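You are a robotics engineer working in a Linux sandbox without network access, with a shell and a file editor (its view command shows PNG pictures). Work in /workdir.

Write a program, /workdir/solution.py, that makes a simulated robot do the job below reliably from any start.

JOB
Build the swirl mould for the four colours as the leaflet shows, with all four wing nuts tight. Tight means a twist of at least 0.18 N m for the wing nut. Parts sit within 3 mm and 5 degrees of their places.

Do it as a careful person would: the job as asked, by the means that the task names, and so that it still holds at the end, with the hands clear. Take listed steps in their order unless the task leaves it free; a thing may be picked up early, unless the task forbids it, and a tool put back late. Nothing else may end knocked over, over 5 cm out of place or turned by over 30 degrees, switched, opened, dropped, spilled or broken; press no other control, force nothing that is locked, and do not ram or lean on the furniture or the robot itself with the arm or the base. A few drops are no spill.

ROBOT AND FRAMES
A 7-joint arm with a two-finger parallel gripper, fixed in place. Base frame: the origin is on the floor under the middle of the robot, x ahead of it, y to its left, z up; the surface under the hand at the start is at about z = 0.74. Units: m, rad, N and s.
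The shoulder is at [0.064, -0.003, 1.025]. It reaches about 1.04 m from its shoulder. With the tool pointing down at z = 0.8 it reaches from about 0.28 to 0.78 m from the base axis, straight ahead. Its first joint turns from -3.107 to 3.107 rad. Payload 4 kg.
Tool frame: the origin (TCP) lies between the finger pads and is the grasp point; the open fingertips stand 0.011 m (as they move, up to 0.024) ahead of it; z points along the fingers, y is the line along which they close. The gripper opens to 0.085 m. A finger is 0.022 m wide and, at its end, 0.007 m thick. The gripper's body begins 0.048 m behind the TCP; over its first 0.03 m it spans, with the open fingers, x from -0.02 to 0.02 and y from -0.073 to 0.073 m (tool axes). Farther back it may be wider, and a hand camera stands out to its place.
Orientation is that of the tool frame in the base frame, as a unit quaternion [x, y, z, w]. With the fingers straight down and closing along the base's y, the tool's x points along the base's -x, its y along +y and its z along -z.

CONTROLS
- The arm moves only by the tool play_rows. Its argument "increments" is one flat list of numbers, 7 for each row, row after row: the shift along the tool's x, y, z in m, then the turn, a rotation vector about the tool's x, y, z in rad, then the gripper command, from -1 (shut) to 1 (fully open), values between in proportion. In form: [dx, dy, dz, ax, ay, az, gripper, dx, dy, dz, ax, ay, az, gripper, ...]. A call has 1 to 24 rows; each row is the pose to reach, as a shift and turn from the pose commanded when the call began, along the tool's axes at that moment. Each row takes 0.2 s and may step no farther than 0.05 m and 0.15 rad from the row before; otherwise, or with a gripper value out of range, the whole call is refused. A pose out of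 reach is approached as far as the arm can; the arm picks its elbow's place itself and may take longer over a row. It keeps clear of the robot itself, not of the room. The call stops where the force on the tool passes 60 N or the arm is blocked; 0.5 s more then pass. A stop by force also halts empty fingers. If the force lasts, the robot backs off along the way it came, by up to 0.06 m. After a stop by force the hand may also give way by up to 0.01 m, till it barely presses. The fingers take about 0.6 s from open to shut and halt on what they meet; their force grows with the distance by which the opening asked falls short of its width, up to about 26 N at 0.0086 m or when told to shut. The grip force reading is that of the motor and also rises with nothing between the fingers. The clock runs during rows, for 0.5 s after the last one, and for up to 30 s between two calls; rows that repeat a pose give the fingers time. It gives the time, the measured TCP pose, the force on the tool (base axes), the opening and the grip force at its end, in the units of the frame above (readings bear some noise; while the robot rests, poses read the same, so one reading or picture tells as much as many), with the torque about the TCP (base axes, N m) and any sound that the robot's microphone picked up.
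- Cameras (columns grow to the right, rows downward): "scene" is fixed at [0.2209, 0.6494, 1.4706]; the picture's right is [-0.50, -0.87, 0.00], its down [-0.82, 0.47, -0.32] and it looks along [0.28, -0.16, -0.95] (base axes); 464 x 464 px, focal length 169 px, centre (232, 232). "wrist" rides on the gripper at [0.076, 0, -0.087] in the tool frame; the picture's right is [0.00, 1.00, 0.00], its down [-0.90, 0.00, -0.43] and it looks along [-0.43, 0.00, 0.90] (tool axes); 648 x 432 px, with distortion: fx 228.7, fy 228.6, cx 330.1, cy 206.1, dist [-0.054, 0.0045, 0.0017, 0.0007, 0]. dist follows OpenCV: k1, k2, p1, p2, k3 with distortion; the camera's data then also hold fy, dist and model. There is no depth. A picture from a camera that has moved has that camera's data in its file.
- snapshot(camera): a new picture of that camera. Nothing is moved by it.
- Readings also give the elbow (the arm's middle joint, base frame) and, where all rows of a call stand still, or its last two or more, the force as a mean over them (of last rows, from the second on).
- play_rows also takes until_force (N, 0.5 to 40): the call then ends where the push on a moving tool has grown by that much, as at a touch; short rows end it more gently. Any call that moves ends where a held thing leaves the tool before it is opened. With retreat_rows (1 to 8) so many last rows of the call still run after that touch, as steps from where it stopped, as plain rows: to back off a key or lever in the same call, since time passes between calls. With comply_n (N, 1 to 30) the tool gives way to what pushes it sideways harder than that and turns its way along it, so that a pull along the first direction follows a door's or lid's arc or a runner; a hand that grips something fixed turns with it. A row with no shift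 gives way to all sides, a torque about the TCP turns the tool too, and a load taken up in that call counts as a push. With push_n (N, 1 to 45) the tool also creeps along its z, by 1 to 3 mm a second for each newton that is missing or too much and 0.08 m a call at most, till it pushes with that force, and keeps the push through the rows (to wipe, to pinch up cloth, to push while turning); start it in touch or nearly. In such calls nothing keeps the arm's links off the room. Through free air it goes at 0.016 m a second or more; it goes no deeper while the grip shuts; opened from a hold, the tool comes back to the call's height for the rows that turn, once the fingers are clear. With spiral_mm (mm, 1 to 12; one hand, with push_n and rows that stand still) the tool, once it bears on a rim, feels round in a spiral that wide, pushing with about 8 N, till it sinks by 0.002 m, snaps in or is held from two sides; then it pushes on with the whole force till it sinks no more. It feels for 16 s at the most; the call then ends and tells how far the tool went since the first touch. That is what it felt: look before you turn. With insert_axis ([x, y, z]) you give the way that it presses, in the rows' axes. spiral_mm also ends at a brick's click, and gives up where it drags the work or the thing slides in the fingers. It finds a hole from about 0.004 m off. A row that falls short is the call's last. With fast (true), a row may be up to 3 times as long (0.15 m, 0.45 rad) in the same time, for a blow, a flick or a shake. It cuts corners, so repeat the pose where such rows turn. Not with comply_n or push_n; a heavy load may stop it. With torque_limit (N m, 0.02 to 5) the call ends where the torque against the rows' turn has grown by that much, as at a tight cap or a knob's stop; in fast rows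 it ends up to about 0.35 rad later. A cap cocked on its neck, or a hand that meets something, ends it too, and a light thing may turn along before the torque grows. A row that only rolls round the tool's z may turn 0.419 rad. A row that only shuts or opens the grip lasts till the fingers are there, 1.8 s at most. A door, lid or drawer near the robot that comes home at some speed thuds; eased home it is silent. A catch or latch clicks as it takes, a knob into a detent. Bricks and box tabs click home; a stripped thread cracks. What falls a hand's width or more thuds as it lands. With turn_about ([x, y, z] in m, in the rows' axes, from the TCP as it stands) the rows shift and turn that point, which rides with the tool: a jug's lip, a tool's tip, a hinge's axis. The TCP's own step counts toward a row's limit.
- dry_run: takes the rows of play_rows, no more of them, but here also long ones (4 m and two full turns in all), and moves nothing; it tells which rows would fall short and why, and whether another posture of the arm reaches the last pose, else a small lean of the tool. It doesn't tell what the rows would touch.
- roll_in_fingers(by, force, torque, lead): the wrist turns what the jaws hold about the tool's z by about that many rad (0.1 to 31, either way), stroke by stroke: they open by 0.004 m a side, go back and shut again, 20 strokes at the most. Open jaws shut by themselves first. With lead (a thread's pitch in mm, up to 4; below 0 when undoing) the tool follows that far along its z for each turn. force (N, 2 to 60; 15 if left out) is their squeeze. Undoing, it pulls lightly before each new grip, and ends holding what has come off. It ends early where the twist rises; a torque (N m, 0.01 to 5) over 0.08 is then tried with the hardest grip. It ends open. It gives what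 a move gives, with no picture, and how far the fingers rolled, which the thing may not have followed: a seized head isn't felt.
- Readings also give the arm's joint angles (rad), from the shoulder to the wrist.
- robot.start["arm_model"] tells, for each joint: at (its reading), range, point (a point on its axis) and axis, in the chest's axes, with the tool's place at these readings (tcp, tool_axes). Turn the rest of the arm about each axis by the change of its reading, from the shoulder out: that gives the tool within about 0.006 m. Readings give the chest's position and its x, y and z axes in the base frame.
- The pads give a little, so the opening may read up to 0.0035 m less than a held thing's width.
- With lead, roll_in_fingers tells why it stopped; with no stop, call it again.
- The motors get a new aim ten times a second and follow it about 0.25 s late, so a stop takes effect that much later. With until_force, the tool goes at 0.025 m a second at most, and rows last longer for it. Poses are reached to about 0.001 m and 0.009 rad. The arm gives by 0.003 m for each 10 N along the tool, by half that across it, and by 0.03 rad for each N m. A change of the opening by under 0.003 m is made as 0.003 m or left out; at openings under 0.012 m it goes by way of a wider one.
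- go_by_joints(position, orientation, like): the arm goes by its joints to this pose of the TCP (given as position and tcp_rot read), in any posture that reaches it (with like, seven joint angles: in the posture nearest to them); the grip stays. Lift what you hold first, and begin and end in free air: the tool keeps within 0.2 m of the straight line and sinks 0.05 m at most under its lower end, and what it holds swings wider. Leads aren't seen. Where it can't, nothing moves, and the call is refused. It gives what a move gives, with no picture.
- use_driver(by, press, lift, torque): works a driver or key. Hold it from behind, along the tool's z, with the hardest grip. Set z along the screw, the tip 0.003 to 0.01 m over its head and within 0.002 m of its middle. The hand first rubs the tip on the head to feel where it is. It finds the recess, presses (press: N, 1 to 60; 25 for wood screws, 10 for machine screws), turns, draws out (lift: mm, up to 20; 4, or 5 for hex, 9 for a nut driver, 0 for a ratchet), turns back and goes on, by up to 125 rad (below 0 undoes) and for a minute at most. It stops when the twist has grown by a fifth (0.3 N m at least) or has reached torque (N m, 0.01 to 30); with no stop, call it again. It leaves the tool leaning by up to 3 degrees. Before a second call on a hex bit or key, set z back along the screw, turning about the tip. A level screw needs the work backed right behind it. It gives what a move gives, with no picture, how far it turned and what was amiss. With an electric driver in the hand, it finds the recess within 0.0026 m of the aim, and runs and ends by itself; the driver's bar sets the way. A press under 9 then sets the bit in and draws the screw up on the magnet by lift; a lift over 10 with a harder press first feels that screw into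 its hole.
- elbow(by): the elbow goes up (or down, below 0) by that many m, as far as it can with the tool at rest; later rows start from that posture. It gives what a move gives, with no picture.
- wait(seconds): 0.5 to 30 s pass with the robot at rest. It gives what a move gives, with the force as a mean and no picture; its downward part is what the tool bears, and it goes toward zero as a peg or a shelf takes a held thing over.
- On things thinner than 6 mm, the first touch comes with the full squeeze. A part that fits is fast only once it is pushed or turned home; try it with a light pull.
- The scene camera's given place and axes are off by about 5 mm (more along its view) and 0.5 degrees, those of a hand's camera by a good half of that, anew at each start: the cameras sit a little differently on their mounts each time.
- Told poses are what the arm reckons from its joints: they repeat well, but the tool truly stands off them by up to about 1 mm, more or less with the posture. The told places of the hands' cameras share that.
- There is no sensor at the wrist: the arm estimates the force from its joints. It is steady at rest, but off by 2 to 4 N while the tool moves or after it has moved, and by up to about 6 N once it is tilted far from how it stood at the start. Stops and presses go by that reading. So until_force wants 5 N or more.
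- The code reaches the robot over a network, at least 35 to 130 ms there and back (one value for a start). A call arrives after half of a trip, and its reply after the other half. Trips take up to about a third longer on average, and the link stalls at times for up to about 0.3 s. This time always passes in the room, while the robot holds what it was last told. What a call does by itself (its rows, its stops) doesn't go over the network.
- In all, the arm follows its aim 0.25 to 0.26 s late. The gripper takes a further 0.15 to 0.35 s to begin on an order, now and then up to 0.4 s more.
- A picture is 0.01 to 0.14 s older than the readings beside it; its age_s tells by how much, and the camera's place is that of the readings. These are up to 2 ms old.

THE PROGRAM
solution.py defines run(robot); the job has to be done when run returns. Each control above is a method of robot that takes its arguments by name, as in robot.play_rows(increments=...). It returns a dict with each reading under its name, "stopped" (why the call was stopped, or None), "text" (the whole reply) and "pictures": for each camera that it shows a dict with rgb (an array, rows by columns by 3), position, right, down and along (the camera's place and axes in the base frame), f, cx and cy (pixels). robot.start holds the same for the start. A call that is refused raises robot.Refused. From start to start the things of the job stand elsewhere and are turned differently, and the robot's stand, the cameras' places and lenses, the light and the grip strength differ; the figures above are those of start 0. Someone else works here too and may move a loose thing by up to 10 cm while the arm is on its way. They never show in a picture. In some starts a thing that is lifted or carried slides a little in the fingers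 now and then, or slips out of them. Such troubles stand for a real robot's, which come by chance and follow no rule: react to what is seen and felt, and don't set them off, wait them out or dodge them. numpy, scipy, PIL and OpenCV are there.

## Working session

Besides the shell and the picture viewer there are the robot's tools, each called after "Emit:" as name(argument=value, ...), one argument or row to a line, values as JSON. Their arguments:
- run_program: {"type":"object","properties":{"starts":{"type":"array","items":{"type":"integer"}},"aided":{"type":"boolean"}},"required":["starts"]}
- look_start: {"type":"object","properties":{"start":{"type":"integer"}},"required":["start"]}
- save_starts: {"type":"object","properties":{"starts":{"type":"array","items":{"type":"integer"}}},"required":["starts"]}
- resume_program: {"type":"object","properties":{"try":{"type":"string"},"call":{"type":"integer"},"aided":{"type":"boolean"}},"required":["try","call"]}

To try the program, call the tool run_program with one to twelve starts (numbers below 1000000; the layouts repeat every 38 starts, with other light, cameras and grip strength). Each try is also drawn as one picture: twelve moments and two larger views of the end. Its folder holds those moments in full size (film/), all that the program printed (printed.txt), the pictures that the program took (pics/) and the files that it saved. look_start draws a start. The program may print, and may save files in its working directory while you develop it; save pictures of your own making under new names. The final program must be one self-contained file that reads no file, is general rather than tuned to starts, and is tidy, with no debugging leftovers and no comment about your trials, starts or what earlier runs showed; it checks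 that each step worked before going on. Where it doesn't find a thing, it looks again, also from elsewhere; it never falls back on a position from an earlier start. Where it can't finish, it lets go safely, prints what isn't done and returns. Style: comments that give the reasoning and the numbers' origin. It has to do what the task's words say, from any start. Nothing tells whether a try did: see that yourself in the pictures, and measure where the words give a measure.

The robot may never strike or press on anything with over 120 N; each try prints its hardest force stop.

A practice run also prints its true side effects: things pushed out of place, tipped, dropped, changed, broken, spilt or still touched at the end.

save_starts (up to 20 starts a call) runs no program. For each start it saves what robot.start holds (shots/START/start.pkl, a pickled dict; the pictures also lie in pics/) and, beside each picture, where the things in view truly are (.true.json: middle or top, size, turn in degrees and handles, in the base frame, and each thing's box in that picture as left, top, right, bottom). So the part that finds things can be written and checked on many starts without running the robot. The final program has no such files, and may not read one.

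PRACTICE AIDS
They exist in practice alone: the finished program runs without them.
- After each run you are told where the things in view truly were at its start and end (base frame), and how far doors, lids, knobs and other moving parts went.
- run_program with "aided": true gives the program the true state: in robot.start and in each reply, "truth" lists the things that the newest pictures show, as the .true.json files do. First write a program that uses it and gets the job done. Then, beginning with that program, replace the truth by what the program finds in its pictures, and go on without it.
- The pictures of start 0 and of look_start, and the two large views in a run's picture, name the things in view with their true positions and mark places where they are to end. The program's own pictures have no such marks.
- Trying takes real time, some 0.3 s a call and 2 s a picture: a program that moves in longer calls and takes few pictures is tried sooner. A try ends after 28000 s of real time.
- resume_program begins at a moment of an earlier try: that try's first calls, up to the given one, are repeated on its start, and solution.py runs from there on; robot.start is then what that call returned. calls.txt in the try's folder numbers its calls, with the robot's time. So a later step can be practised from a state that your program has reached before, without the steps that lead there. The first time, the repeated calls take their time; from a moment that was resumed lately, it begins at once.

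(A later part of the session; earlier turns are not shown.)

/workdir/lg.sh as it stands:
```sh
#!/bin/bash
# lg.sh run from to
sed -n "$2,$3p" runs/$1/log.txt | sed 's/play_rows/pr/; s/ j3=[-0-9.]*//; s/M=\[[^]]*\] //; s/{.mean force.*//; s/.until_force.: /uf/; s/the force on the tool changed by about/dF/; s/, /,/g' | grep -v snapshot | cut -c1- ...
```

```bash
cd /workdir; ls; cat build.sh; wc -l src/*.py
```

```text
build.sh
crop.py
data
dev
explib.py
lg.sh
lib.py
ov.sh
pics
runs
sheet.py
shots
solution.py
src
start0
tab.py
tab2.py
v
v.png
#!/bin/bash
# build.sh                  -> the final program
# build.sh dev/x.py [...]   -> program + logging + development files
cd /workdir
cat src/*.py > lib.py
if [ -z "$1" ]; then cp lib.py solution.py; else (sed 's/^def run(robot)/def job(robot)/' lib.py; cat dev/aid.py "$@"; echo; echo 'run=main') > solution.py; fi
python -c "import ast;ast.parse(open('solution.py').read())" && wc -l solution.py
    19 src/00_head.py
    85 src/10_geometry.py
   138 src/20_arm.py
   264 src/30_shapes.py
   187 src/40_vision.py
   353 src/45_find.py
   462 src/50_plan.py
   142 src/60_mould.py
   131 src/65_stock.py
   395 src/70_hands.py
   250 src/80_builder.py
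    22 src/90_run.py
  2448 total
```

```bash
cd /workdir; echo "RESUME=('032_start125',143); UNTIL=WALL" > /tmp/p.py; cat dev/resume.py; ./build.sh dev/resume.py /tmp/p.py; sed -n 135,150p runs/032_start125/calls.txt
```

```text
# practice only: go on from a saved state, and stop after a kind of part
_init=Builder.__init__
def _resumed(h,robot):
    _init(h,robot)
    if RESUME: load_state(h,*RESUME)
Builder.__init__=_resumed
_due=due
def due(w):
    s=_due(w); order=list(SEATS)
    return None if s is None or order.index(s)>order.index(UNTIL) else s
RESUME=None; UNTIL=NUT; LIMIT=9000
2570 solution.py
135 284.6 s play_rows
136 290.0 s play_rows
137 291.2 s play_rows
138 293.0 s elbow
139 293.1 s snapshot
140 293.9 s play_rows
141 294.9 s play_rows
142 296.9 s play_rows
143 298.3 s play_rows
144 303.9 s play_rows
145 304.8 s play_rows
146 304.9 s snapshot
147 308.0 s play_rows
148 308.1 s snapshot
149 311.3 s play_rows
150 311.4 s snapshot
```

```bash
cd /workdir; cat src/70_hands.py
```

```text
# ---------------------------------------------------------------------------
# Handling: look, take, carry, slide home, screw down.
# ---------------------------------------------------------------------------

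TOUCH = 7  # N; the force reading is off by up to 4 N on the move
CREEP = 8 * MM  # rows this short end gently at a touch
HUB, PAST_WINGS = 14.6 * MM, 46 * MM  # openings: on a nut's barrel, and clear of its wings at any turn
TWIST = 0.45  # N m; 0.18 is asked for, and the reading's noise is about 0.07
# The pads don't square up what they hold by edges 3 mm wide. In degrees: as taken, and after a push.
WOBBLE = {DIVIDER: (0.8, 2.5), NUT: (5, 5)}
# Where a part catches, it is tried again so much aside, in steps of 0.9 mm. All parts have about 1 mm of play.
NUDGES = [(0, 0), (0, 0), (0, 1), (0, -1), (1, 0), (-1, 0), (0, 2), (0, -2), (1, 1), (-1, -1), (1, -1), (-1, 1), (0, 3), (0, -3)]
LOOKOUT = 1.05  # the fingers pass over the leaflet's top, 0.27 m above the table
ROLL_STEP = 0.2  # faster rolls make the arm swing its elbow


class Hands:
    def __init__(self, robot):
        self.robot = robot
        self.arm = Arm(robot)
        self.mount = inv(self.arm.tcp) @ camera_place(robot.start["pictures"]["wrist"])
        self.world = None
        self.held = self.grasp = None
        self.grip = self.taken = None  # the held thing's pose in the tool frame: as last seen, and as taken
        self.retries = 0  # troubles with the part that is now held
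        self.release = WIDEST  # the opening that there is room for where the hand last went in
        self.among_things = False  # whether the fingers may be round something
        self.doubt = None  # a shape and a seat, while it isn't known whether the part went in

    def look(self):
        data = self.robot.snapshot(camera="wrist")["pictures"]["wrist"]
        if self.held:
            self.held.pose = self.arm.tcp @ self.grip
        return Picture(data, self.arm.tcp, self.arm.opening, self.mount)

    def load(self, opening):
        """Boxes of the hand and of what it holds, in the tool frame."""
        return np.vstack([placed(self.held.shape.boxes, self.grip), hand(self.grasp.width)]) if self.held else hand(opening)

    def follow(self, rows, jaws=None):
        """A move through free air, which has to arrive."""
        def short():
            return not within(self.arm.tcp, rows[-1], 4 * MM, 2 * DEG)

        stopped = self.arm.play(rows, jaws)
        # After a long way the arm may still lag. And a stop by force may have shifted its command, which shows only now.
        for _ in range(2):
            if not stopped and short():
                stopped = self.arm.play(rows_along([self.arm.aim, rows[-1]]) + rows[-1:])
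                self.arm.sync()
        if stopped or short():
            self.arm.aim = self.arm.aim if stopped else self.arm.tcp
            raise Trouble(f"the arm did not get where it should ({stopped or 'it fell short'})")
        self.arm.sync()

    def go(self, target, jaws=None, step=ROW_SHIFT):
        self.follow(rows_along([self.arm.aim, target], step), jaws)

    def raise_elbow(self):
        """Rolling swings the elbow out, but plans have it straight up."""
        if abs(self.arm.reply["joint angles"][2]) > 0.35:
            self.arm.call(self.robot.elbow, by=0.2)

    def right_shoulder(self):
        """The same shape of the arm can be had with the first and third joints turned half round, close to their stops.

        With the upper arm upright, as it is when the hand is drawn in, the two turn back and the tool stays put.
        """
        self.raise_elbow()
        if abs(self.arm.reply["joint angles"][2]) > np.pi / 2:
            azimuth, _, _, roll = to_polar(self.arm.tcp)[:4]
            T = from_polar(azimuth, 0.34, LOOKOUT, np.clip(roll, -2, 2))
            self.arm.go(T)
            self.raise_elbow()
            self.arm.call(self.robot.go_by_joints, position=T[:3, 3].tolist(), like=solve(T).tolist(),
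                          orientation=Rotation.from_matrix(T[:3, :3]).as_quat().tolist())

    def travel(self, goal, jaws=None):
        self.raise_elbow()
        rows = route(self.arm.aim, goal, self.load(max(self.arm.jaws, jaws or 0)), self.world.obstacles(self.held))
        if not rows:
            raise Trouble("there is no clear way")
        self.follow(rows, jaws)
        self.raise_elbow()

    def locate(self, thing, picture):
        """One picture tells little of depth, so the thing keeps its height and tilt if it can."""
        for play in (spread(2, 0.2, 0.2, 2), spread(2, 1, 0.5, 2)):
            found = fit(thing.shape, thing.pose, [picture], self.world.boxes(thing), play, search=8)
            if found.support > SEEN:
                thing.pose = found.pose
                return
        raise Trouble(f"the {thing.shape.name} is not where it was")

    def holding(self):
        """The pads give a little, and a part that sits askew spreads them."""
        return -2.2 * MM < self.arm.opening - self.grasp.width < 3.5 * MM

    def locate_held(self, picture):
        """A held part sits as it was taken, unless the picture agrees better with its having slid or swung."""
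        shape, others, tool = self.held.shape, self.world.boxes(self.held), picture.tool
        # It can move only in the plane of the pads, and its weight draws it down.
        frame = tool @ shift(z=fingertip(picture.opening) - 8 * MM) @ turn_y(np.arctan2(-tool[2, 0], -tool[2, 2]))
        little, much = np.array(WOBBLE.get(shape, (0.4, 0.4))) * DEG

        def attempt(start, side, down, wobble, turn, search):
            play = [side * MM, 0.3 * MM, down * MM, wobble, wobble + turn * DEG, wobble]
            return fit(shape, start, [picture], others, play, frame, search)

        def matches(one):
            return one.support * one.count

        taken = tool @ self.taken
        found, slid = attempt(taken, 0.6, 0.6, little, 0, 4), attempt(taken, 1.2, 4, much, 1.6, 14)
        if slid.support < SEEN:
            swung = max((attempt(frame @ turn_y(swing * DEG) @ inv(frame) @ taken, 2, 4, much, 3, 14) for swing in range(-90, 91, 6)),
                        key=lambda one: one.support * (one.count > 30))
            slid = swung if swung.support > SEEN + 0.1 else slid
        if slid.support > found.support + 0.06:
            found, self.taken = slid, inv(tool) @ slid.pose
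        # A part that hung on end may have slid far along its length. Its long edges still match then, but fewer in all.
        if abs(self.taken[1, 0]) < 0.5:
            along = max((attempt(found.pose @ shift(far * MM), 2, 2, little, 1, 8) for far in range(-70, 71, 5)), key=matches)
            if gap(along.pose, found.pose)[0] > 8 * MM and along.support > SEEN and matches(along) > matches(found) + 7:
                self.grip = self.taken = inv(tool) @ along.pose
                raise Trouble(f"the {shape.name} has slid far in the fingers")
        if found.support < GLIMPSED or not self.holding():
            raise Trouble(f"the {shape.name} has moved in the fingers")
        self.held.pose, self.grip = found.pose, inv(tool) @ found.pose

    def locate_mould(self, pictures, parts=()):
        """Fits the mould as a whole, which may have been nudged, then each of these parts within its play."""
        world = self.world
        built = world.built()
        whole, others = joined(built, world.base.pose), world.boxes(*built)
        T = pose((*world.base.pose[:2, 3], TABLE), heading(world.base.pose[:3, 0]) * UP)
        found = fit(whole, T, pictures, others, spread(2, 0.4, 0.05, 1))
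        nudged = fit(whole, T, pictures, others, spread(7, 0.4, 0.05, 3), search=24)
        found = nudged if nudged.support > found.support + 0.03 else found
        if found.support < GLIMPSED:
            raise Trouble("the mould is not where it was")
        world.move_mould(found.pose)
        for thing in parts:
            found = fit_seated(world, thing, pictures)
            if found.support > SEEN and found.count > 15:
                thing.pose = found.pose

    def look_closely(self, thing):
        """Three pictures of a part, with the hand rolled between them, from as low and near as there is room for."""
        def sees_top(T):
            x, y, z = carry(inv(T @ self.mount), top)
            return abs(x) < 1.2 * z and abs(y) < 0.8 * z  # a little within the camera's field

        top = np.r_[middle(thing.shape, thing.pose)[:2], corners(thing.boxes)[:, 2].max()]
        (azimuth, radius), obstacles = to_polar(pose(top))[:2], self.world.obstacles()
        rolls = np.linspace(1, -1, 7) * np.copysign(80 * DEG, to_polar(self.arm.tcp)[3])
        for above, back in sorted(itertools.product(np.arange(0.06, 0.24, 0.02), np.arange(0, 0.32, 0.02)), key=sum):
            place = min(azimuth, LEFTMOST), radius - np.copysign(back, radius - 0.45), min(top[2], OVERHEAD) + above
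            poses = [from_polar(*place, roll) for roll in rolls]
            if (sees_top(poses[0]) or sees_top(poses[-1])) and all(
                    joints(T) is not None and clearance(placed(hand(WIDEST), T), obstacles) > 0.025 for T in poses):
                self.travel(poses[0], WIDEST)
                pictures = [self.look()]
                for half in (poses[:4], poses[3:]):
                    self.follow(rows_along(half))
                    pictures.append(self.look())
                return pictures
        raise Trouble("there is no room for a closer look")

    def confirm(self, thing):
        """Sees to it that a part is in its seat, and a tight nut down on its bar.

        Steel on steel hardly shows from some sides, so if one picture isn't enough, more are taken.
        """
        for look in (lambda: [self.look()], lambda: self.look_closely(thing)):
            pictures = look()
            self.locate_mould(pictures, self.world.built(WALL, PIN, END))
            found = fit_seated(self.world, thing, pictures)
            raised = lowest(thing.shape, found.pose) - (self.world.base.pose @ thing.seat)[2, 3]
            if found.support > SEEN and (raised < 2.5 * MM or not thing.tight):
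                thing.pose = found.pose
                return
        raise self.unseat(thing, "does not show in its seat")

    def unseat(self, thing, why):
        """The part no longer counts as built in, till its seat has been looked into. Returns the trouble to raise."""
        self.world.things.remove(thing)
        self.doubt = thing.shape, thing.seat
        return Trouble(f"the {thing.shape.name} {why}")

    def reach_in(self, tool, what):
        self.among_things = True
        self.go(tool @ shift(z=-0.035))
        if self.arm.go(tool, step=CREEP, until_force=TOUCH) and gap(self.arm.tcp, tool)[0] > 2.5 * MM:
            raise Trouble(f"the fingers met something on their way to the {what.name}")

    def take(self, thing, move):
        thing.pose, self.grasp, self.release = move.take.part, move.grasp, move.take.opening
        self.travel(thing.pose @ move.grasp.pose @ shift(z=-STAND_OFF), self.release)
        self.locate(thing, self.look())
        tool = thing.pose @ move.grasp.pose
        self.reach_in(tool, thing.shape)
        above = self.world.headroom(placed(hand(move.grasp.width), tool), thing)
        if above < 2.5 * MM:
            # The hand's height is uncertain by much of so low a hold, so the nearly shut fingers feel for the ground.
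            self.arm.set_jaws(move.grasp.width + 7 * MM)
            advance = fingertip(move.grasp.width) - fingertip(self.arm.opening)
            self.arm.go(moved(tool, -(above + advance + 4 * MM) * UP), step=CREEP / 2, until_force=TOUCH)
            self.arm.go(moved(self.arm.tcp, advance * -tool[2, 2] * UP))
        self.arm.set_jaws(0)
        if not self.holding():
            raise Trouble(f"the fingers missed the {thing.shape.name}")
        # The pads square the part up; along them it stays where the arm found it.
        off = inv(self.arm.tcp) @ tool
        self.held, self.retries = thing, 0
        self.grip = self.taken = pose(off[:3, 3] * (1, 0, 1), rotvec(off) * (0, 1, 0)) @ inv(move.grasp.pose)

    def lift(self, height):
        self.go(moved(self.arm.aim, height * UP), step=0.015)

    def leave_brink(self):
        """A part that slips out near the table's edge may fall to the floor, so it comes inwards before it goes up."""
        world, load, start = self.world, self.load(0), self.arm.aim

        def free(T):
            return (joints(T) is not None and clearance(placed(load, T), world.obstacles(self.held)) > 0.025
                    and clearance(placed(self.held.shape.boxes, T @ self.grip), world.keep_out[-1:], 0.1) > 1.5 * CROWDED)

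        lengths = np.arange(0.02, BRINK - world.from_edge(middle(self.held.shape, start @ self.grip)), 0.01)
        path = list(itertools.takewhile(free, (moved(start, length * world.table[:3, 0]) for length in lengths)))
        if path:
            self.go(path[-1], step=0.015)

    def let_go(self, opening):
        if self.held:
            self.held.pose, self.held = self.arm.tcp @ self.grip, None
        self.release = opening
        self.arm.set_jaws(opening)
        if abs(self.arm.tcp[2, 1]) > 0.7:  # one finger is under the part, and would tip it if it left along its own length
            self.go(moved(self.arm.aim, -0.017 * unit(self.arm.tcp[:3, 2] * (1, 1, 0))), step=CREEP / 2)
        self.go(self.arm.aim @ shift(z=-STAND_OFF), step=0.02)
        self.among_things = False

    def sink(self, height, pushes=1):
        """Lowers the held part's origin to a height, pushing on past so many touches. Returns how far it stays above."""
        for _ in range(pushes):
            above = (self.arm.tcp @ self.grip)[2, 3] - height
            self.arm.go(moved(self.arm.aim, -(above + 1.5 * MM) * UP), step=CREEP, until_force=TOUCH)
            if not self.holding():
                raise Trouble(f"the {self.held.shape.name} slipped out of the fingers")
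            above = (self.arm.tcp @ self.grip)[2, 3] - height
            if above < 2 * MM:
                break
        return above

    def set_down(self, leave):
        thing = self.held
        above = moved(leave.part, PULL_OUT * UP)
        self.travel(above @ inv(self.grip))
        self.locate_held(self.look())
        self.go(above @ inv(self.grip))
        if self.sink(leave.part[2, 3]) > 4 * MM:
            raise Trouble(f"something lies where the {thing.shape.name} was to be set down")
        self.let_go(leave.opening)
        thing.pose = tipped(thing.shape, thing.pose, lowest(thing.shape, leave.part))

    def shove(self, thing, start, end):
        """Slides a part along with the shut fingers."""
        self.travel(moved(start, SHOVE_RISE * UP), 0)
        self.release = 0
        if self.arm.go(start, step=CREEP, until_force=TOUCH) and gap(self.arm.tcp, start)[0] > 4 * MM:
            raise Trouble(f"the fingers met something on their way to the {thing.shape.name}")
        self.arm.go(moved(self.arm.aim, end[:3, 3] - start[:3, 3]), step=CREEP, until_force=TOUCH)
        way = (self.arm.tcp - start)[:3, 3] * (1, 1, 0)
        thing.pose = moved(thing.pose, way - SHOVE_RUN_UP * unit(way))
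        self.go(moved(self.arm.aim, -3 * MM * unit(way)))
        self.lift(SHOVE_RISE)

    def line_up(self, find_entry, nudge):
        """Brings the held part over where it has to enter. Both show in the same picture, so the camera's errors cancel."""
        for _ in range(4):
            picture = self.look()
            self.locate_held(picture)
            entry = moved(find_entry(picture), nudge)
            target = moved(entry, HOVER * UP)
            far, angle = gap(self.held.pose, target)
            if angle > 0.5 * DEG:
                self.go(target @ inv(self.grip))
                continue
            # The arm aims in steps of half a degree. What is left of the turn is evened out about the part's foot.
            foot = carry(inv(target), (*target[:2, 3], lowest(self.held.shape, target)))
            offset = carry(target, foot) - carry(self.held.pose, foot)
            if np.hypot(*offset[:2]) > 0.5 * MM or offset[2] < -3 * MM:
                self.go(moved(self.arm.aim, self.arm.tcp[:3, 3] + offset - self.arm.aim[:3, 3]))
            if far < 3 * MM:
                break
        return entry

    def slide_in(self, home, depth, find_entry):
        """Lines the held part up and lowers it by this depth past its entry. Where it catches, it tries a little aside."""
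        self.travel(moved(home, (depth + HOVER + 0.015) * UP) @ inv(self.grip))
        for x, y in NUDGES:
            entry = self.line_up(find_entry, carry(turn_z(heading(home[:3, 0])), (x, y, 0)) * 0.9 * MM)
            if self.goes_in(entry, 7 * MM, 1) and self.goes_in(entry, depth, 3):
                return
            self.lift(entry[2, 3] + HOVER - self.held.pose[2, 3])
        raise Trouble(f"the {self.held.shape.name} does not go in")

    def build_in(self, seat, leave):
        def find_entry(picture):
            self.locate_mould([picture], world.built(GUIDES[shape][0]) if shape in GUIDES else [])
            return moved(lined_up(world, shape, seat), ENTRY[shape] * UP) @ same

        world, thing, shape = self.world, self.held, self.held.shape
        short = THREAD * (shape is NUT)
        same = inv(world.base.pose @ seat) @ moved(leave.part, -short * UP)
        self.doubt = shape, seat
        self.slide_in(leave.part, ENTRY[shape] - short, find_entry)
        thing.seat, self.doubt = seat, None
        self.let_go(leave.opening)
        self.confirm(thing)

    def stand_in_holders(self, leave):
        def find_entry(picture):
            found = fit(CHEEKS, board.pose, [picture], self.world.boxes(board), spread(2, 0.4, 0.05, 0.7), search=6)
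            if found.support < GLIMPSED:
                raise Trouble("the holders are not where they were")
            board.pose = found.pose
            return moved(board.pose @ slot, depth * UP)

        board, depth = self.world.all_of(DIVIDER_BOARD)[0], (SLOT_TOP - BOARD_TOP) * MM
        slot = inv(board.pose) @ leave.part
        self.slide_in(leave.part, depth, find_entry)
        self.let_go(leave.opening)

    def goes_in(self, entry, depth, pushes):
        """Lowers the held part so far past its entry, and looks whether all its corners came along.

        A long part that catches at one end tilts the hand, or itself, with no force to speak of.
        """
        self.sink(entry[2, 3] - depth, pushes)
        self.locate_held(self.look())
        sunk = (corners(placed(self.held.shape.boxes, entry)) - corners(self.held.boxes))[:, 2].min()
        return sunk > max(depth / 2, depth - 6 * MM)

    def roll_to(self, T, roll, deeper=0.0, **options):
        """Rolls the tool, which stands at T but for its roll. Returns why it stopped early, or None."""
        start = to_polar(self.arm.aim)[3]
        shares = spaced(0, 1, ROLL_STEP / max(abs(roll - start), ROLL_STEP))[1:]
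        azimuth, radius, height = to_polar(T)[:3]
        return self.arm.play([from_polar(azimuth, radius, height - share * deeper, start + share * (roll - start))
                              for share in shares], **options)

    def screw_down(self, nut):
        """Turns a nut in half turns, till it has twice in a row resisted with the twist asked.

        The jaws shut on the barrel, so that the wings lie between the pads and can't slip past them.
        Clockwise is towards a smaller roll.
        """
        self.release = PAST_WINGS
        centre = self.world.base.pose @ nut.seat
        azimuth, radius = to_polar(centre)[:2]
        self.travel(from_polar(azimuth, radius, centre[2, 3] + 0.09, self.stroke_start(heading(nut.pose[:3, 0]) - azimuth)), PAST_WINGS)
        self.locate_mould([self.look()], [nut])
        azimuth, radius = to_polar(nut.pose)[:2]
        tool = from_polar(azimuth, radius, centre[2, 3] + 3.5 * MM + fingertip(HUB), self.stroke_start(heading(nut.pose[:3, 0]) - azimuth))
        self.roll_to(self.arm.aim, to_polar(tool)[3])
        self.reach_in(tool, NUT)
        turned, resisted = 0.0, 0
        while resisted < 2:
            self.arm.set_jaws(0)
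            if abs(self.arm.opening - HUB) > 3 * MM or turned > 9 * 2 * np.pi:
                raise self.unseat(nut, "does not turn down")
            start = to_polar(self.arm.tcp)[3]
            stopped = self.roll_to(tool, -np.pi / 2, 0.8 * MM, torque_limit=TWIST)
            if stopped and "torque" not in stopped:
                raise Trouble(f"turning the nut ended early ({stopped})")
            end = to_polar(self.arm.tcp)[3]
            turned += start - end
            # The wings lag by up to 30 degrees before they meet the pads, and the arm gives about as much again.
            resisted = 0 if not stopped else resisted + 1 if start - end < 90 * DEG else 1
            self.arm.aim = self.arm.tcp if stopped else self.arm.aim
            self.arm.set_jaws(PAST_WINGS)
            if resisted < 2:
                self.roll_to(tool, self.stroke_start(end + (25 * DEG if stopped else 0)))
        self.let_go(PAST_WINGS)
        nut.tight = True
        self.confirm(nut)

    @staticmethod
    def stroke_start(roll):
        """The roll, or the one half a turn on, that leaves at least 70 degrees to turn."""
        return (roll + 20 * DEG) % np.pi - 20 * DEG
```

Emit:
resume_program(
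  try="032_start125",
  call=143,
  aided=true,
)

```text
start 125: the program ran to its end; ended at 298 s after 0 calls; force stops 0; side effects: none; picture: runs/034_start125/film.png
truly, at the start (base frame, m): mould base middle [0.555, 0.466, 0.796], turned -44.0 degrees; brass pin middle [0.23, 0.418, 0.798], turned -46.0 degrees; brass pin middle [0.273, 0.46, 0.798], turned -46.0 degrees; long mould wall middle [0.155, 0.713, 0.75], turned 44.0 degrees; long mould wall middle [0.225, 0.587, 0.783], turned 44.0 degrees; slotted mould end middle [0.217, 0.489, 0.783], turned 44.0 degrees; slotted mould end middle [0.324, 0.593, 0.783], turned 44.0 degrees; divider middle [0.705, 0.131, 0.796], turned 48.0 degrees; divider middle [0.734, 0.106, 0.796], turned -132.0 degrees; divider middle [0.762, 0.081, 0.796], turned 48.0 degrees; spacer comb middle [0.352, 0.384, 0.754], turned -85.0 degrees; clamp bar middle [0.66, 0.265, 0.76], turned -42.0 degrees; clamp bar middle [0.709, 0.222, 0.76], turned -42.0 degrees; wing nut middle [0.426, 0.253, 0.747], turned -146.0 degrees; wing nut middle [0.664, 0.132, 0.755], turned -145.0 degrees; wing nut middle [0.41, 0.172, 0.747], turned -52.0 degrees
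truly, at the end (base frame, m): mould base middle [0.505, 0.415, 0.796], turned -44.0 degrees; brass pin middle [0.23, 0.418, 0.798], turned -46.0 degrees; long mould wall middle [0.191, 0.586, 0.889], turned 44.0 degrees; long mould wall middle [0.468, 0.377, 0.795], turned -44.0 degrees; slotted mould end middle [0.217, 0.489, 0.783], turned 44.0 degrees; slotted mould end middle [0.324, 0.593, 0.783], turned 44.0 degrees; divider middle [0.705, 0.131, 0.796], turned 48.0 degrees; divider middle [0.734, 0.106, 0.796], turned -132.0 degrees; spacer comb middle [0.333, 0.371, 0.754], turned 120.0 degrees; clamp bar middle [0.66, 0.265, 0.76], turned -42.0 degrees; clamp bar middle [0.709, 0.222, 0.76], turned -42.0 degrees; mould wall board middle [0.246, 0.566, 0.756], turned -46.0 degrees
 (most recent call last):
  File "solution.py", line 2554, in main
    try: job(Spy(robot))
         ~~~^^^^^^^^^^^^
  File "solution.py", line 2432, in job
    builder = Builder(robot)
  File "solution.py", line 2560, in _resumed
    _init(h,robot)
    ~~~~~^^^^^^^^^
  File "solution.py", line 2184, in __init__
    super().__init__(robot)
    ~~~~~~~~~~~~~~~~^^^^^^^
  File "solution.py", line 1802, in __init__
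    self.mount = inv(self.arm.tcp) @ camera_place(robot.start["pictures"]["wrist"])
                                                  ~~~~~~~~~~~~~~~~~~~~~~~^^^^^^^^^
KeyError: 'wrist'
```

```bash
cd /workdir; cat dev/aid.py; ls runs/032_start125 | head -50; ./lg.sh 032_start125 120 165 200
```

```text
import pickle, time, sys, traceback
LOG=open('log.txt','w')
def log(*a):
    print(*a,file=LOG,flush=True)
KIND={'mould base':BASE,'brass pin':PIN,'long mould wall':WALL,'slotted mould end':END,'divider':DIVIDER,'spacer comb':COMB,'clamp bar':BAR,'wing nut':NUT,'divider board':DIVIDER_BOARD,'mould wall board':WALL_BOARD,'swirl mould leaflet':LEAFLET}
def fmt(T): return f"{np.round(T[:3,3]/MM,1).tolist()} {np.round(rotvec(T)/DEG,1).tolist()}"
TRUTH={}
class Spy:
    def __init__(s,robot):
        s.r=robot; s.start=robot.start; s.Refused=robot.Refused; s.n=0; s.truth=[]; s.t=0
    def __getattr__(s,name):
        f=getattr(s.r,name)
        def g(**k):
            o=f(**k); s.n+=1
            if name=='snapshot':
                tr=o.get('truth',[]); s.truth=tr['things'] if isinstance(tr,dict) else tr
                log(f'#{s.n} snapshot')
            elif name=='dry_run': log(f'#{s.n} dry',o['text'])
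            else:
                s.t=o['time_s']
                kk={a:b for a,b in k.items() if a!='increments'}
                log(f"#{s.n} {name} {len(k.get('increments',[]))//7} {kk or ''} t={o['time_s']} p={o['position']} F={o['force']} M={o['ft_torque']} op={o['opening']} ff={o['finger_force']} j3={o['joint angles'][2]} {(o['stopped'] or '')[:90]}",{a:b for a,b in o.items() if a not in('stopped','text','time_s','position','tcp_rot','force','ft_torque','opening','finger_force','joint angles','elbow','chest position','chest axes','pictures','truth') and not a.startswith(('joints allow','stopped in','mean force'))} or '')
            return o
        return g
_fit=fit; FITS=open('fits.pkl','wb'); NPIC=[0]; QUIET=[0]
_look=Hands.look
def look(self):
    p=_look(self); NPIC[0]+=1; p.k=NPIC[0]
    pickle.dump(('pic',p.k,p.tool,p.opening,self.mount,self.robot.n,self.robot.truth),FITS); FITS.flush()
    return p
Hands.look=look
def fit(shape,T,pictures,others,spread,axes=None,search=6,**k):
    f=_fit(shape,T,pictures,others,spread,axes,search,**k)
    if len(pictures)<4 and not QUIET[0] and hasattr(pictures[0],'k'):
        log(f'   fit {shape.name} p{pictures[0].k} n={f.count} s={f.support:.2f} d={fmt(inv(T)@f.pose)}')
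        pickle.dump(('fit',[p.k for p in pictures],shape.name if shape.name!='mould' else (shape.edges.astype(np.float32),shape.radii.astype(np.float32),shape.cores),T,others.astype(np.float32),spread,axes,search,f.pose,f.support),FITS); FITS.flush()
    return f
_find=find
def find(*a,**k):
    QUIET[0]+=1
    try: return _find(*a,**k)
    finally: QUIET[0]-=1
def freeze(w):
    return dict(table=w.table,clutter=w.clutter,keep_out=w.keep_out,things=[(t.shape.name,t.pose,None if t.seat is None else (-1 if t.shape is BASE else [s is t.seat for s in SEATS[t.shape]].index(True)),t.tight,t.cleared) for t in w.things])
def thaw(d):
    w=World(d['table']); w.clutter=d.get('clutter',NO_BOXES); w.keep_out=d['keep_out']; S={s.name:s for s in KIND.values()}
    for n,T,k,tight,cl in d['things']:
        t=Thing(S[n],T); t.seat=None if k is None else np.eye(4) if k<0 else SEATS[S[n]][k]; t.tight=tight; t.cleared=cl; w.things.append(t)
    return w
def save_state(h,tag):
    if not h.world: return
    d=dict(world=freeze(h.world),mount=h.mount,aim=h.arm.aim,tcp=h.arm.tcp,jaws=h.arm.jaws,n=h.robot.n,wood=h.wood,rounds=h.rounds,release=h.release,grip=h.grip,taken=h.taken,grasp=h.grasp and tuple(h.grasp),held=h.world.things.index(h.held) if h.held in h.world.things else None,k=NPIC[0])
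    pickle.dump(('state',h.robot.n,tag,d),FITS); FITS.flush()
def load_state(h,run,n):
    f=open(f'/workdir/runs/{run}/fits.pkl','rb')
    while 1:
        r=pickle.load(f)
        if r[0]=='state' and r[1]==n: break
    d=r[3]; h.world=thaw(d['world']); h.arm.aim=d['aim']; h.arm.jaws=d['jaws']; h.robot.n=n
    for k in ('mount','wood','rounds','release','grip','taken'): setattr(h,k,d[k])
    h.grasp=d['grasp'] and Grasp(*d['grasp']); h.held=None if d['held'] is None else h.world.things[d['held']]
def wrap_method(name,before=None,after=None,quiet=0):
    f=getattr(Builder,name)
    def g(self,*a,**k):
        if before: before(self,*a)
        QUIET[0]+=quiet
        try: o=f(self,*a,**k)
        finally: QUIET[0]-=quiet
        if after: after(self,o,*a)
        return o
    setattr(Builder,name,g)
def lean(T): return round(np.degrees(np.arccos(np.clip(-T[2,2],-1,1))))
def verror(h,t):
    c=[x for x in h.robot.truth if KIND.get(x['name']) is t.shape]
    if not c: return ''
    m=middle(t.shape,t.pose); x=min(c,key=lambda x:np.linalg.norm(m-x['centre']))
    return f"err={np.round((m-x['centre'])/MM,1).tolist()} tilt {x['tilt']}/{np.degrees(np.arccos(np.clip(t.pose[2,2],-1,1))):.0f} yaw {x['yaw']}/{heading(t.pose[:3,0])/DEG:.1f}"
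wrap_method('step',lambda h:(save_state(h,'step'),log(f'=== STEP call {h.robot.n} t={h.robot.t} built {len(h.world.built())}')))
wrap_method('look_round',lambda h:(save_state(h,'round'),log(f'=== ROUND call {h.robot.n}')),lambda h,o:log('=== STOCK',' '.join(f'{s.name}:{len(h.world.all_of(s))}' for s in KIND.values() if len(h.world.all_of(s))!=(KINDS[s].count if s in KINDS else 1)) or 'complete'))
wrap_method('back_off',lambda h:(save_state(h,'back'),log(f'=== BACK call {h.robot.n}')))
wrap_method('holds_on',None,lambda h,o,t,c:log('=== holds',t.shape.name,len(o),verror(h,t) or fmt(t.pose)))
wrap_method('shove',lambda h,t,a,b:log('=== shove',t.shape.name,fmt(a),np.round((b-a)[:3,3]/MM)))
wrap_method('take',lambda h,t,m:log('=== take',t.shape.name,'lean',lean(m.take.part@m.grasp.pose),lean(m.leave.part@m.grasp.pose),'w',m.grasp.width,'open',round(m.take.opening,4),round(m.leave.opening,4),'cost',round(m.cost,2)))
wrap_method('set_down',lambda h,l:log('=== set_down',fmt(l.part)))
wrap_method('stand_in_holders',lambda h,l:log('=== holders',fmt(l.part)))
wrap_method('haul',lambda h,p:log('=== haul',np.round(gap(p[0],p[-1]),3)))
_fs=fit_seated
def fit_seated(w,t,p):
    QUIET[0]+=t.shape is NUT
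    f=_fs(w,t,p); QUIET[0]-=t.shape is NUT
    if t.shape is NUT: log(f'=== nut s={f.support:.2f} n={f.count}',fmt(inv(w.base.pose@t.seat)@f.pose))
    return f
wrap_method('look_into_seat',None,lambda h,o,s,seat:log('=== into seat',s.name,len(h.world.built(s))))
_Trouble=Trouble.__init__
def _ti(s,*a): _Trouble(s,*a); log('=== TROUBLE',*a)
Trouble.__init__=_ti

MOST_SETBACKS=5
_bo=Builder.back_off
def _limit(h):
    if h.robot.t>LIMIT: h.setbacks=99
    _bo(h)
LIMIT=2000; Builder.back_off=_limit
def main(robot):
    try: job(Spy(robot))
    except Exception: log(traceback.format_exc()); print(traceback.format_exc()[-600:])
calls.txt
film
film.png
fits.pkl
log.txt
pics
printed.txt
solution.py
   fit wall p27 n=105 s=0.98 d=[0.7,0.0,0.0] [-0.0,-0.1,-0.1]
#95 pr 1  t=210.0 p=[0.2251,0.5879,0.8465] F=[-0.3,0.7,0.2] op=0.0424 ff=0.0  
#96 pr 6 {uf7} t=212.0 p=[0.2253,0.587,0.8113] F=[-0.5,-0.4,1.4] op=0.042 ff=0.0  
#97 pr 5  t=214.0 p=[0.2251,0.5872,0.8114] F=[-0.9,0.6,1.2] op=0.02 ff=32.6  
#98 pr 4  t=215.4 p=[0.2249,0.5874,0.8456] F=[0.0,0.7,-3.3] op=0.02 ff=32.5  
#99 pr 21  t=220.2 p=[0.519,0.4289,0.9361] F=[-1.2,0.5,-2.1] op=0.02 ff=32.7  
#100 elbow 0 {'by': 0.2} t=221.4 p=[0.5191,0.4288,0.9365] F=[0.1,0.5,-3.1] op=0.02 ff=32.8  {'out of reach,approached as far as the arm can': 'row 1'}
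   fit wall p28 n=61 s=0.75 d=[-0.0,-0.0,0.2] [0.1,0.0,-0.0]
   fit wall p28 n=61 s=0.84 d=[-0.5,-0.0,0.8] [0.1,0.5,-0.0]
   fit mould p28 n=84 s=0.90 d=[0.1,-0.6,-0.1] [-0.0,-0.0,0.1]
   fit mould p28 n=84 s=0.92 d=[0.1,-0.6,-0.0] [-0.0,-0.0,0.1]
#102 pr 1  t=222.3 p=[0.5177,0.4281,0.9212] F=[-1.0,0.6,-3.0] op=0.02 ff=32.5  
   fit wall p29 n=60 s=0.83 d=[-0.0,-0.0,0.1] [0.0,0.0,0.0]
   fit wall p29 n=60 s=0.80 d=[-0.2,-0.0,0.2] [0.0,0.1,0.0]
   fit mould p29 n=84 s=0.92 d=[0.2,0.4,-0.1] [-0.0,-0.0,-0.1]
   fit mould p29 n=84 s=0.90 d=[0.2,0.4,-0.1] [-0.0,-0.0,-0.1]
#104 pr 1  t=223.2 p=[0.518,0.4279,0.921] F=[-1.0,0.3,-3.5] op=0.02 ff=32.4  
#105 pr 3 {uf7} t=224.4 p=[0.5183,0.428,0.9066] F=[-0.6,-0.3,-4.1] op=0.02 ff=32.7  
   fit wall p30 n=60 s=0.82 d=[-0.0,-0.0,0.0] [0.0,0.0,-0.0]
   fit wall p30 n=60 s=0.82 d=[-0.1,-0.0,0.1] [0.0,0.1,-0.0]
#107 pr 14 {uf7} t=228.6 p=[0.5186,0.4287,0.8234] F=[0.7,1.6,2.3] op=0.02 ff=32.9  
   fit wall p31 n=60 s=0.77 d=[-0.1,0.0,-0.0] [-0.1,0.1,-0.0]
   fit wall p31 n=60 s=0.78 d=[-0.3,0.0,0.2] [-0.1,0.3,-0.0]
#109 pr 5  t=231.1 p=[0.5184,0.4284,0.8234] F=[0.6,1.1,1.0] op=0.0416 ff=0.0  
#110 pr 4  t=232.5 p=[0.5175,0.4279,0.8808] F=[0.8,1.4,-0.5] op=0.0416 ff=0.0  
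   fit mould p32 n=198 s=0.92 d=[-0.3,-0.6,-0.1] [0.0,0.0,-0.1]
   fit mould p32 n=198 s=0.91 d=[-0.3,-0.6,-0.1] [0.0,0.0,-0.1]
   fit wall p32 n=100 s=0.91 d=[0.1,0.8,0.0] [-0.0,-0.0,0.0]
   fit wall p32 n=100 s=0.91 d=[0.1,0.8,0.0] [-0.0,-0.0,0.0]
=== STEP call 111 t=232.5 built 2
=== haul [0.075 0.   ]
=== take wall lean 0 0 w 0.02 open 0.042 0.042 cost 0.0
#112 pr 24  t=238.9 p=[0.5178,0.4284,0.8969] F=[-0.6,0.4,0.3] op=0.0416 ff=0.0  
#113 pr 10  t=241.5 p=[0.5184,0.4282,0.8828] F=[-0.5,0.3,1.2] op=0.0416 ff=0.1  
#114 elbow 0 {'by': 0.2} t=242.7 p=[0.5178,0.4288,0.883] F=[-0.1,0.2,1.2] op=0.0416 ff=0.0  {'out of reach,approached as far as the arm can': 'row 1'}
   fit wall p33 n=104 s=0.90 d=[-0.0,0.1,-0.0] [-0.0,0.1,0.1]
#116 pr 1  t=243.6 p=[0.5189,0.4283,0.8585] F=[-0.3,0.5,0.2] op=0.0416 ff=0.0  
#117 pr 6 {uf7} t=245.6 p=[0.5184,0.4281,0.8227] F=[0.4,0.8,0.6] op=0.0416 ff=0.1  
#118 pr 5  t=247.6 p=[0.5184,0.4281,0.8229] F=[1.5,0.6,0.1] op=0.02 ff=32.9  
#119 pr 11 {uf25} t=251.4 p=[0.4682,0.3772,0.8236] F=[4.6,4.1,0.4] op=0.02 ff=32.5  
```

```bash
cd /workdir; grep -n "=== " runs/032_start125/log.txt | sed -n 1,60p | cut -c1-170; cat runs/032_start125/calls.txt | sed -n 118,146p
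```

```text
1:=== BACK call 0
2:=== ROUND call 0
41:=== STOCK complete
42:=== STEP call 38 t=71.1 built 1
50:=== holds comb 100 err=[0.0, -0.3, 0.0] tilt 0/0 yaw -85.0/-85.5
51:=== take comb lean 0 0 w 0.022 open 0.044 0.044 cost 0.0
61:=== set_down [332.2, 370.8, 740.0] [0.0, 0.0, 120.0]
72:=== STEP call 60 t=146.8 built 1
81:=== holds nut 208 err=[0.3, -0.5, 0.3] tilt 90/90 yaw -102.0/77.8
82:=== take nut lean 40 32 w 0.0346 open 0.0566 0.0566 cost 1.94
94:=== set_down [512.0, 212.4, 742.3] [3.4, -25.8, -163.1]
105:=== STEP call 85 t=191.2 built 1
115:=== holds wall 35 err=[-0.5, -0.1, 0.0] tilt 0/180 yaw 44.0/-135.8
116:=== take wall lean 0 0 w 0.02 open 0.042 0.042 cost 0.0
154:=== STEP call 111 t=232.5 built 2
155:=== haul [0.075 0.   ]
156:=== take wall lean 0 0 w 0.02 open 0.042 0.042 cost 0.0
172:=== STEP call 122 t=255.2 built 2
182:=== holds wall 20 err=[-0.1, -0.6, 0.0] tilt 90/90 yaw 44.0/-135.6
183:=== take wall lean 20 70 w 0.07 open 0.085 0.085 cost 3.54
192:=== set_down [207.7, 616.0, 889.0] [46.7, -80.9, 46.7]
203:=== STEP call 143 t=298.3 built 2
214:=== holds wall 75 err=[-0.2, 0.3, 0.0] tilt 90/90 yaw 44.0/-9.2
215:=== take wall lean 50 40 w 0.02 open 0.042 0.042 cost 2.43
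534:=== TROUBLE the wall does not go in
535:=== BACK call 259
537:=== STEP call 260 t=408.7 built 2
689:=== TROUBLE the wall has moved in the fingers
690:=== BACK call 308
692:=== STEP call 309 t=439.4 built 2
727:=== TROUBLE the wall has moved in the fingers
728:=== BACK call 310
729:=== STEP call 310 t=439.4 built 2
737:=== TROUBLE the wall had to be put down
738:=== BACK call 317
740:=== ROUND call 318
796:=== STOCK complete
797:=== STEP call 373 t=568.4 built 2
807:=== into seat wall 1
808:=== STEP call 379 t=609.4 built 2
820:=== holds wall 90 err=[-0.0, -0.1, 0.1] tilt 90/90 yaw -8.0/171.7
821:=== take wall lean 33 40 w 0.07 open 0.085 0.085 cost 2.79
833:=== set_down [257.1, 709.7, 889.0] [35.2, 84.9, -35.2]
842:=== STEP call 403 t=656.7 built 2
852:=== holds wall 98 err=[-0.4, -0.0, 0.0] tilt 90/90 yaw 52.0/71.3
853:=== take wall lean 70 20 w 0.02 open 0.042 0.042 cost 2.44
984:=== TROUBLE the wall has moved in the fingers
985:=== BACK call 455
987:=== STEP call 456 t=722.3 built 2
1022:=== TROUBLE the wall has moved in the fingers
1023:=== BACK call 457
1024:=== STEP call 457 t=722.3 built 2
1059:=== TROUBLE the wall has moved in the fingers
1060:=== BACK call 458
1067:=== BACK call 464
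118 247.6 s play_rows
119 251.4 s play_rows
120 253.9 s play_rows
121 255.2 s play_rows
122 255.3 s snapshot
123 259.8 s play_rows
124 259.9 s snapshot
125 263.3 s play_rows
126 263.4 s snapshot
127 266.6 s play_rows
128 266.6 s snapshot
129 273.6 s play_rows
130 278.0 s play_rows
131 278.1 s snapshot
132 279.0 s play_rows
133 281.0 s play_rows
134 283.2 s play_rows
135 284.6 s play_rows
136 290.0 s play_rows
137 291.2 s play_rows
138 293.0 s elbow
139 293.1 s snapshot
140 293.9 s play_rows
141 294.9 s play_rows
142 296.9 s play_rows
143 298.3 s play_rows
144 303.9 s play_rows
145 304.8 s play_rows
146 304.9 s snapshot
```

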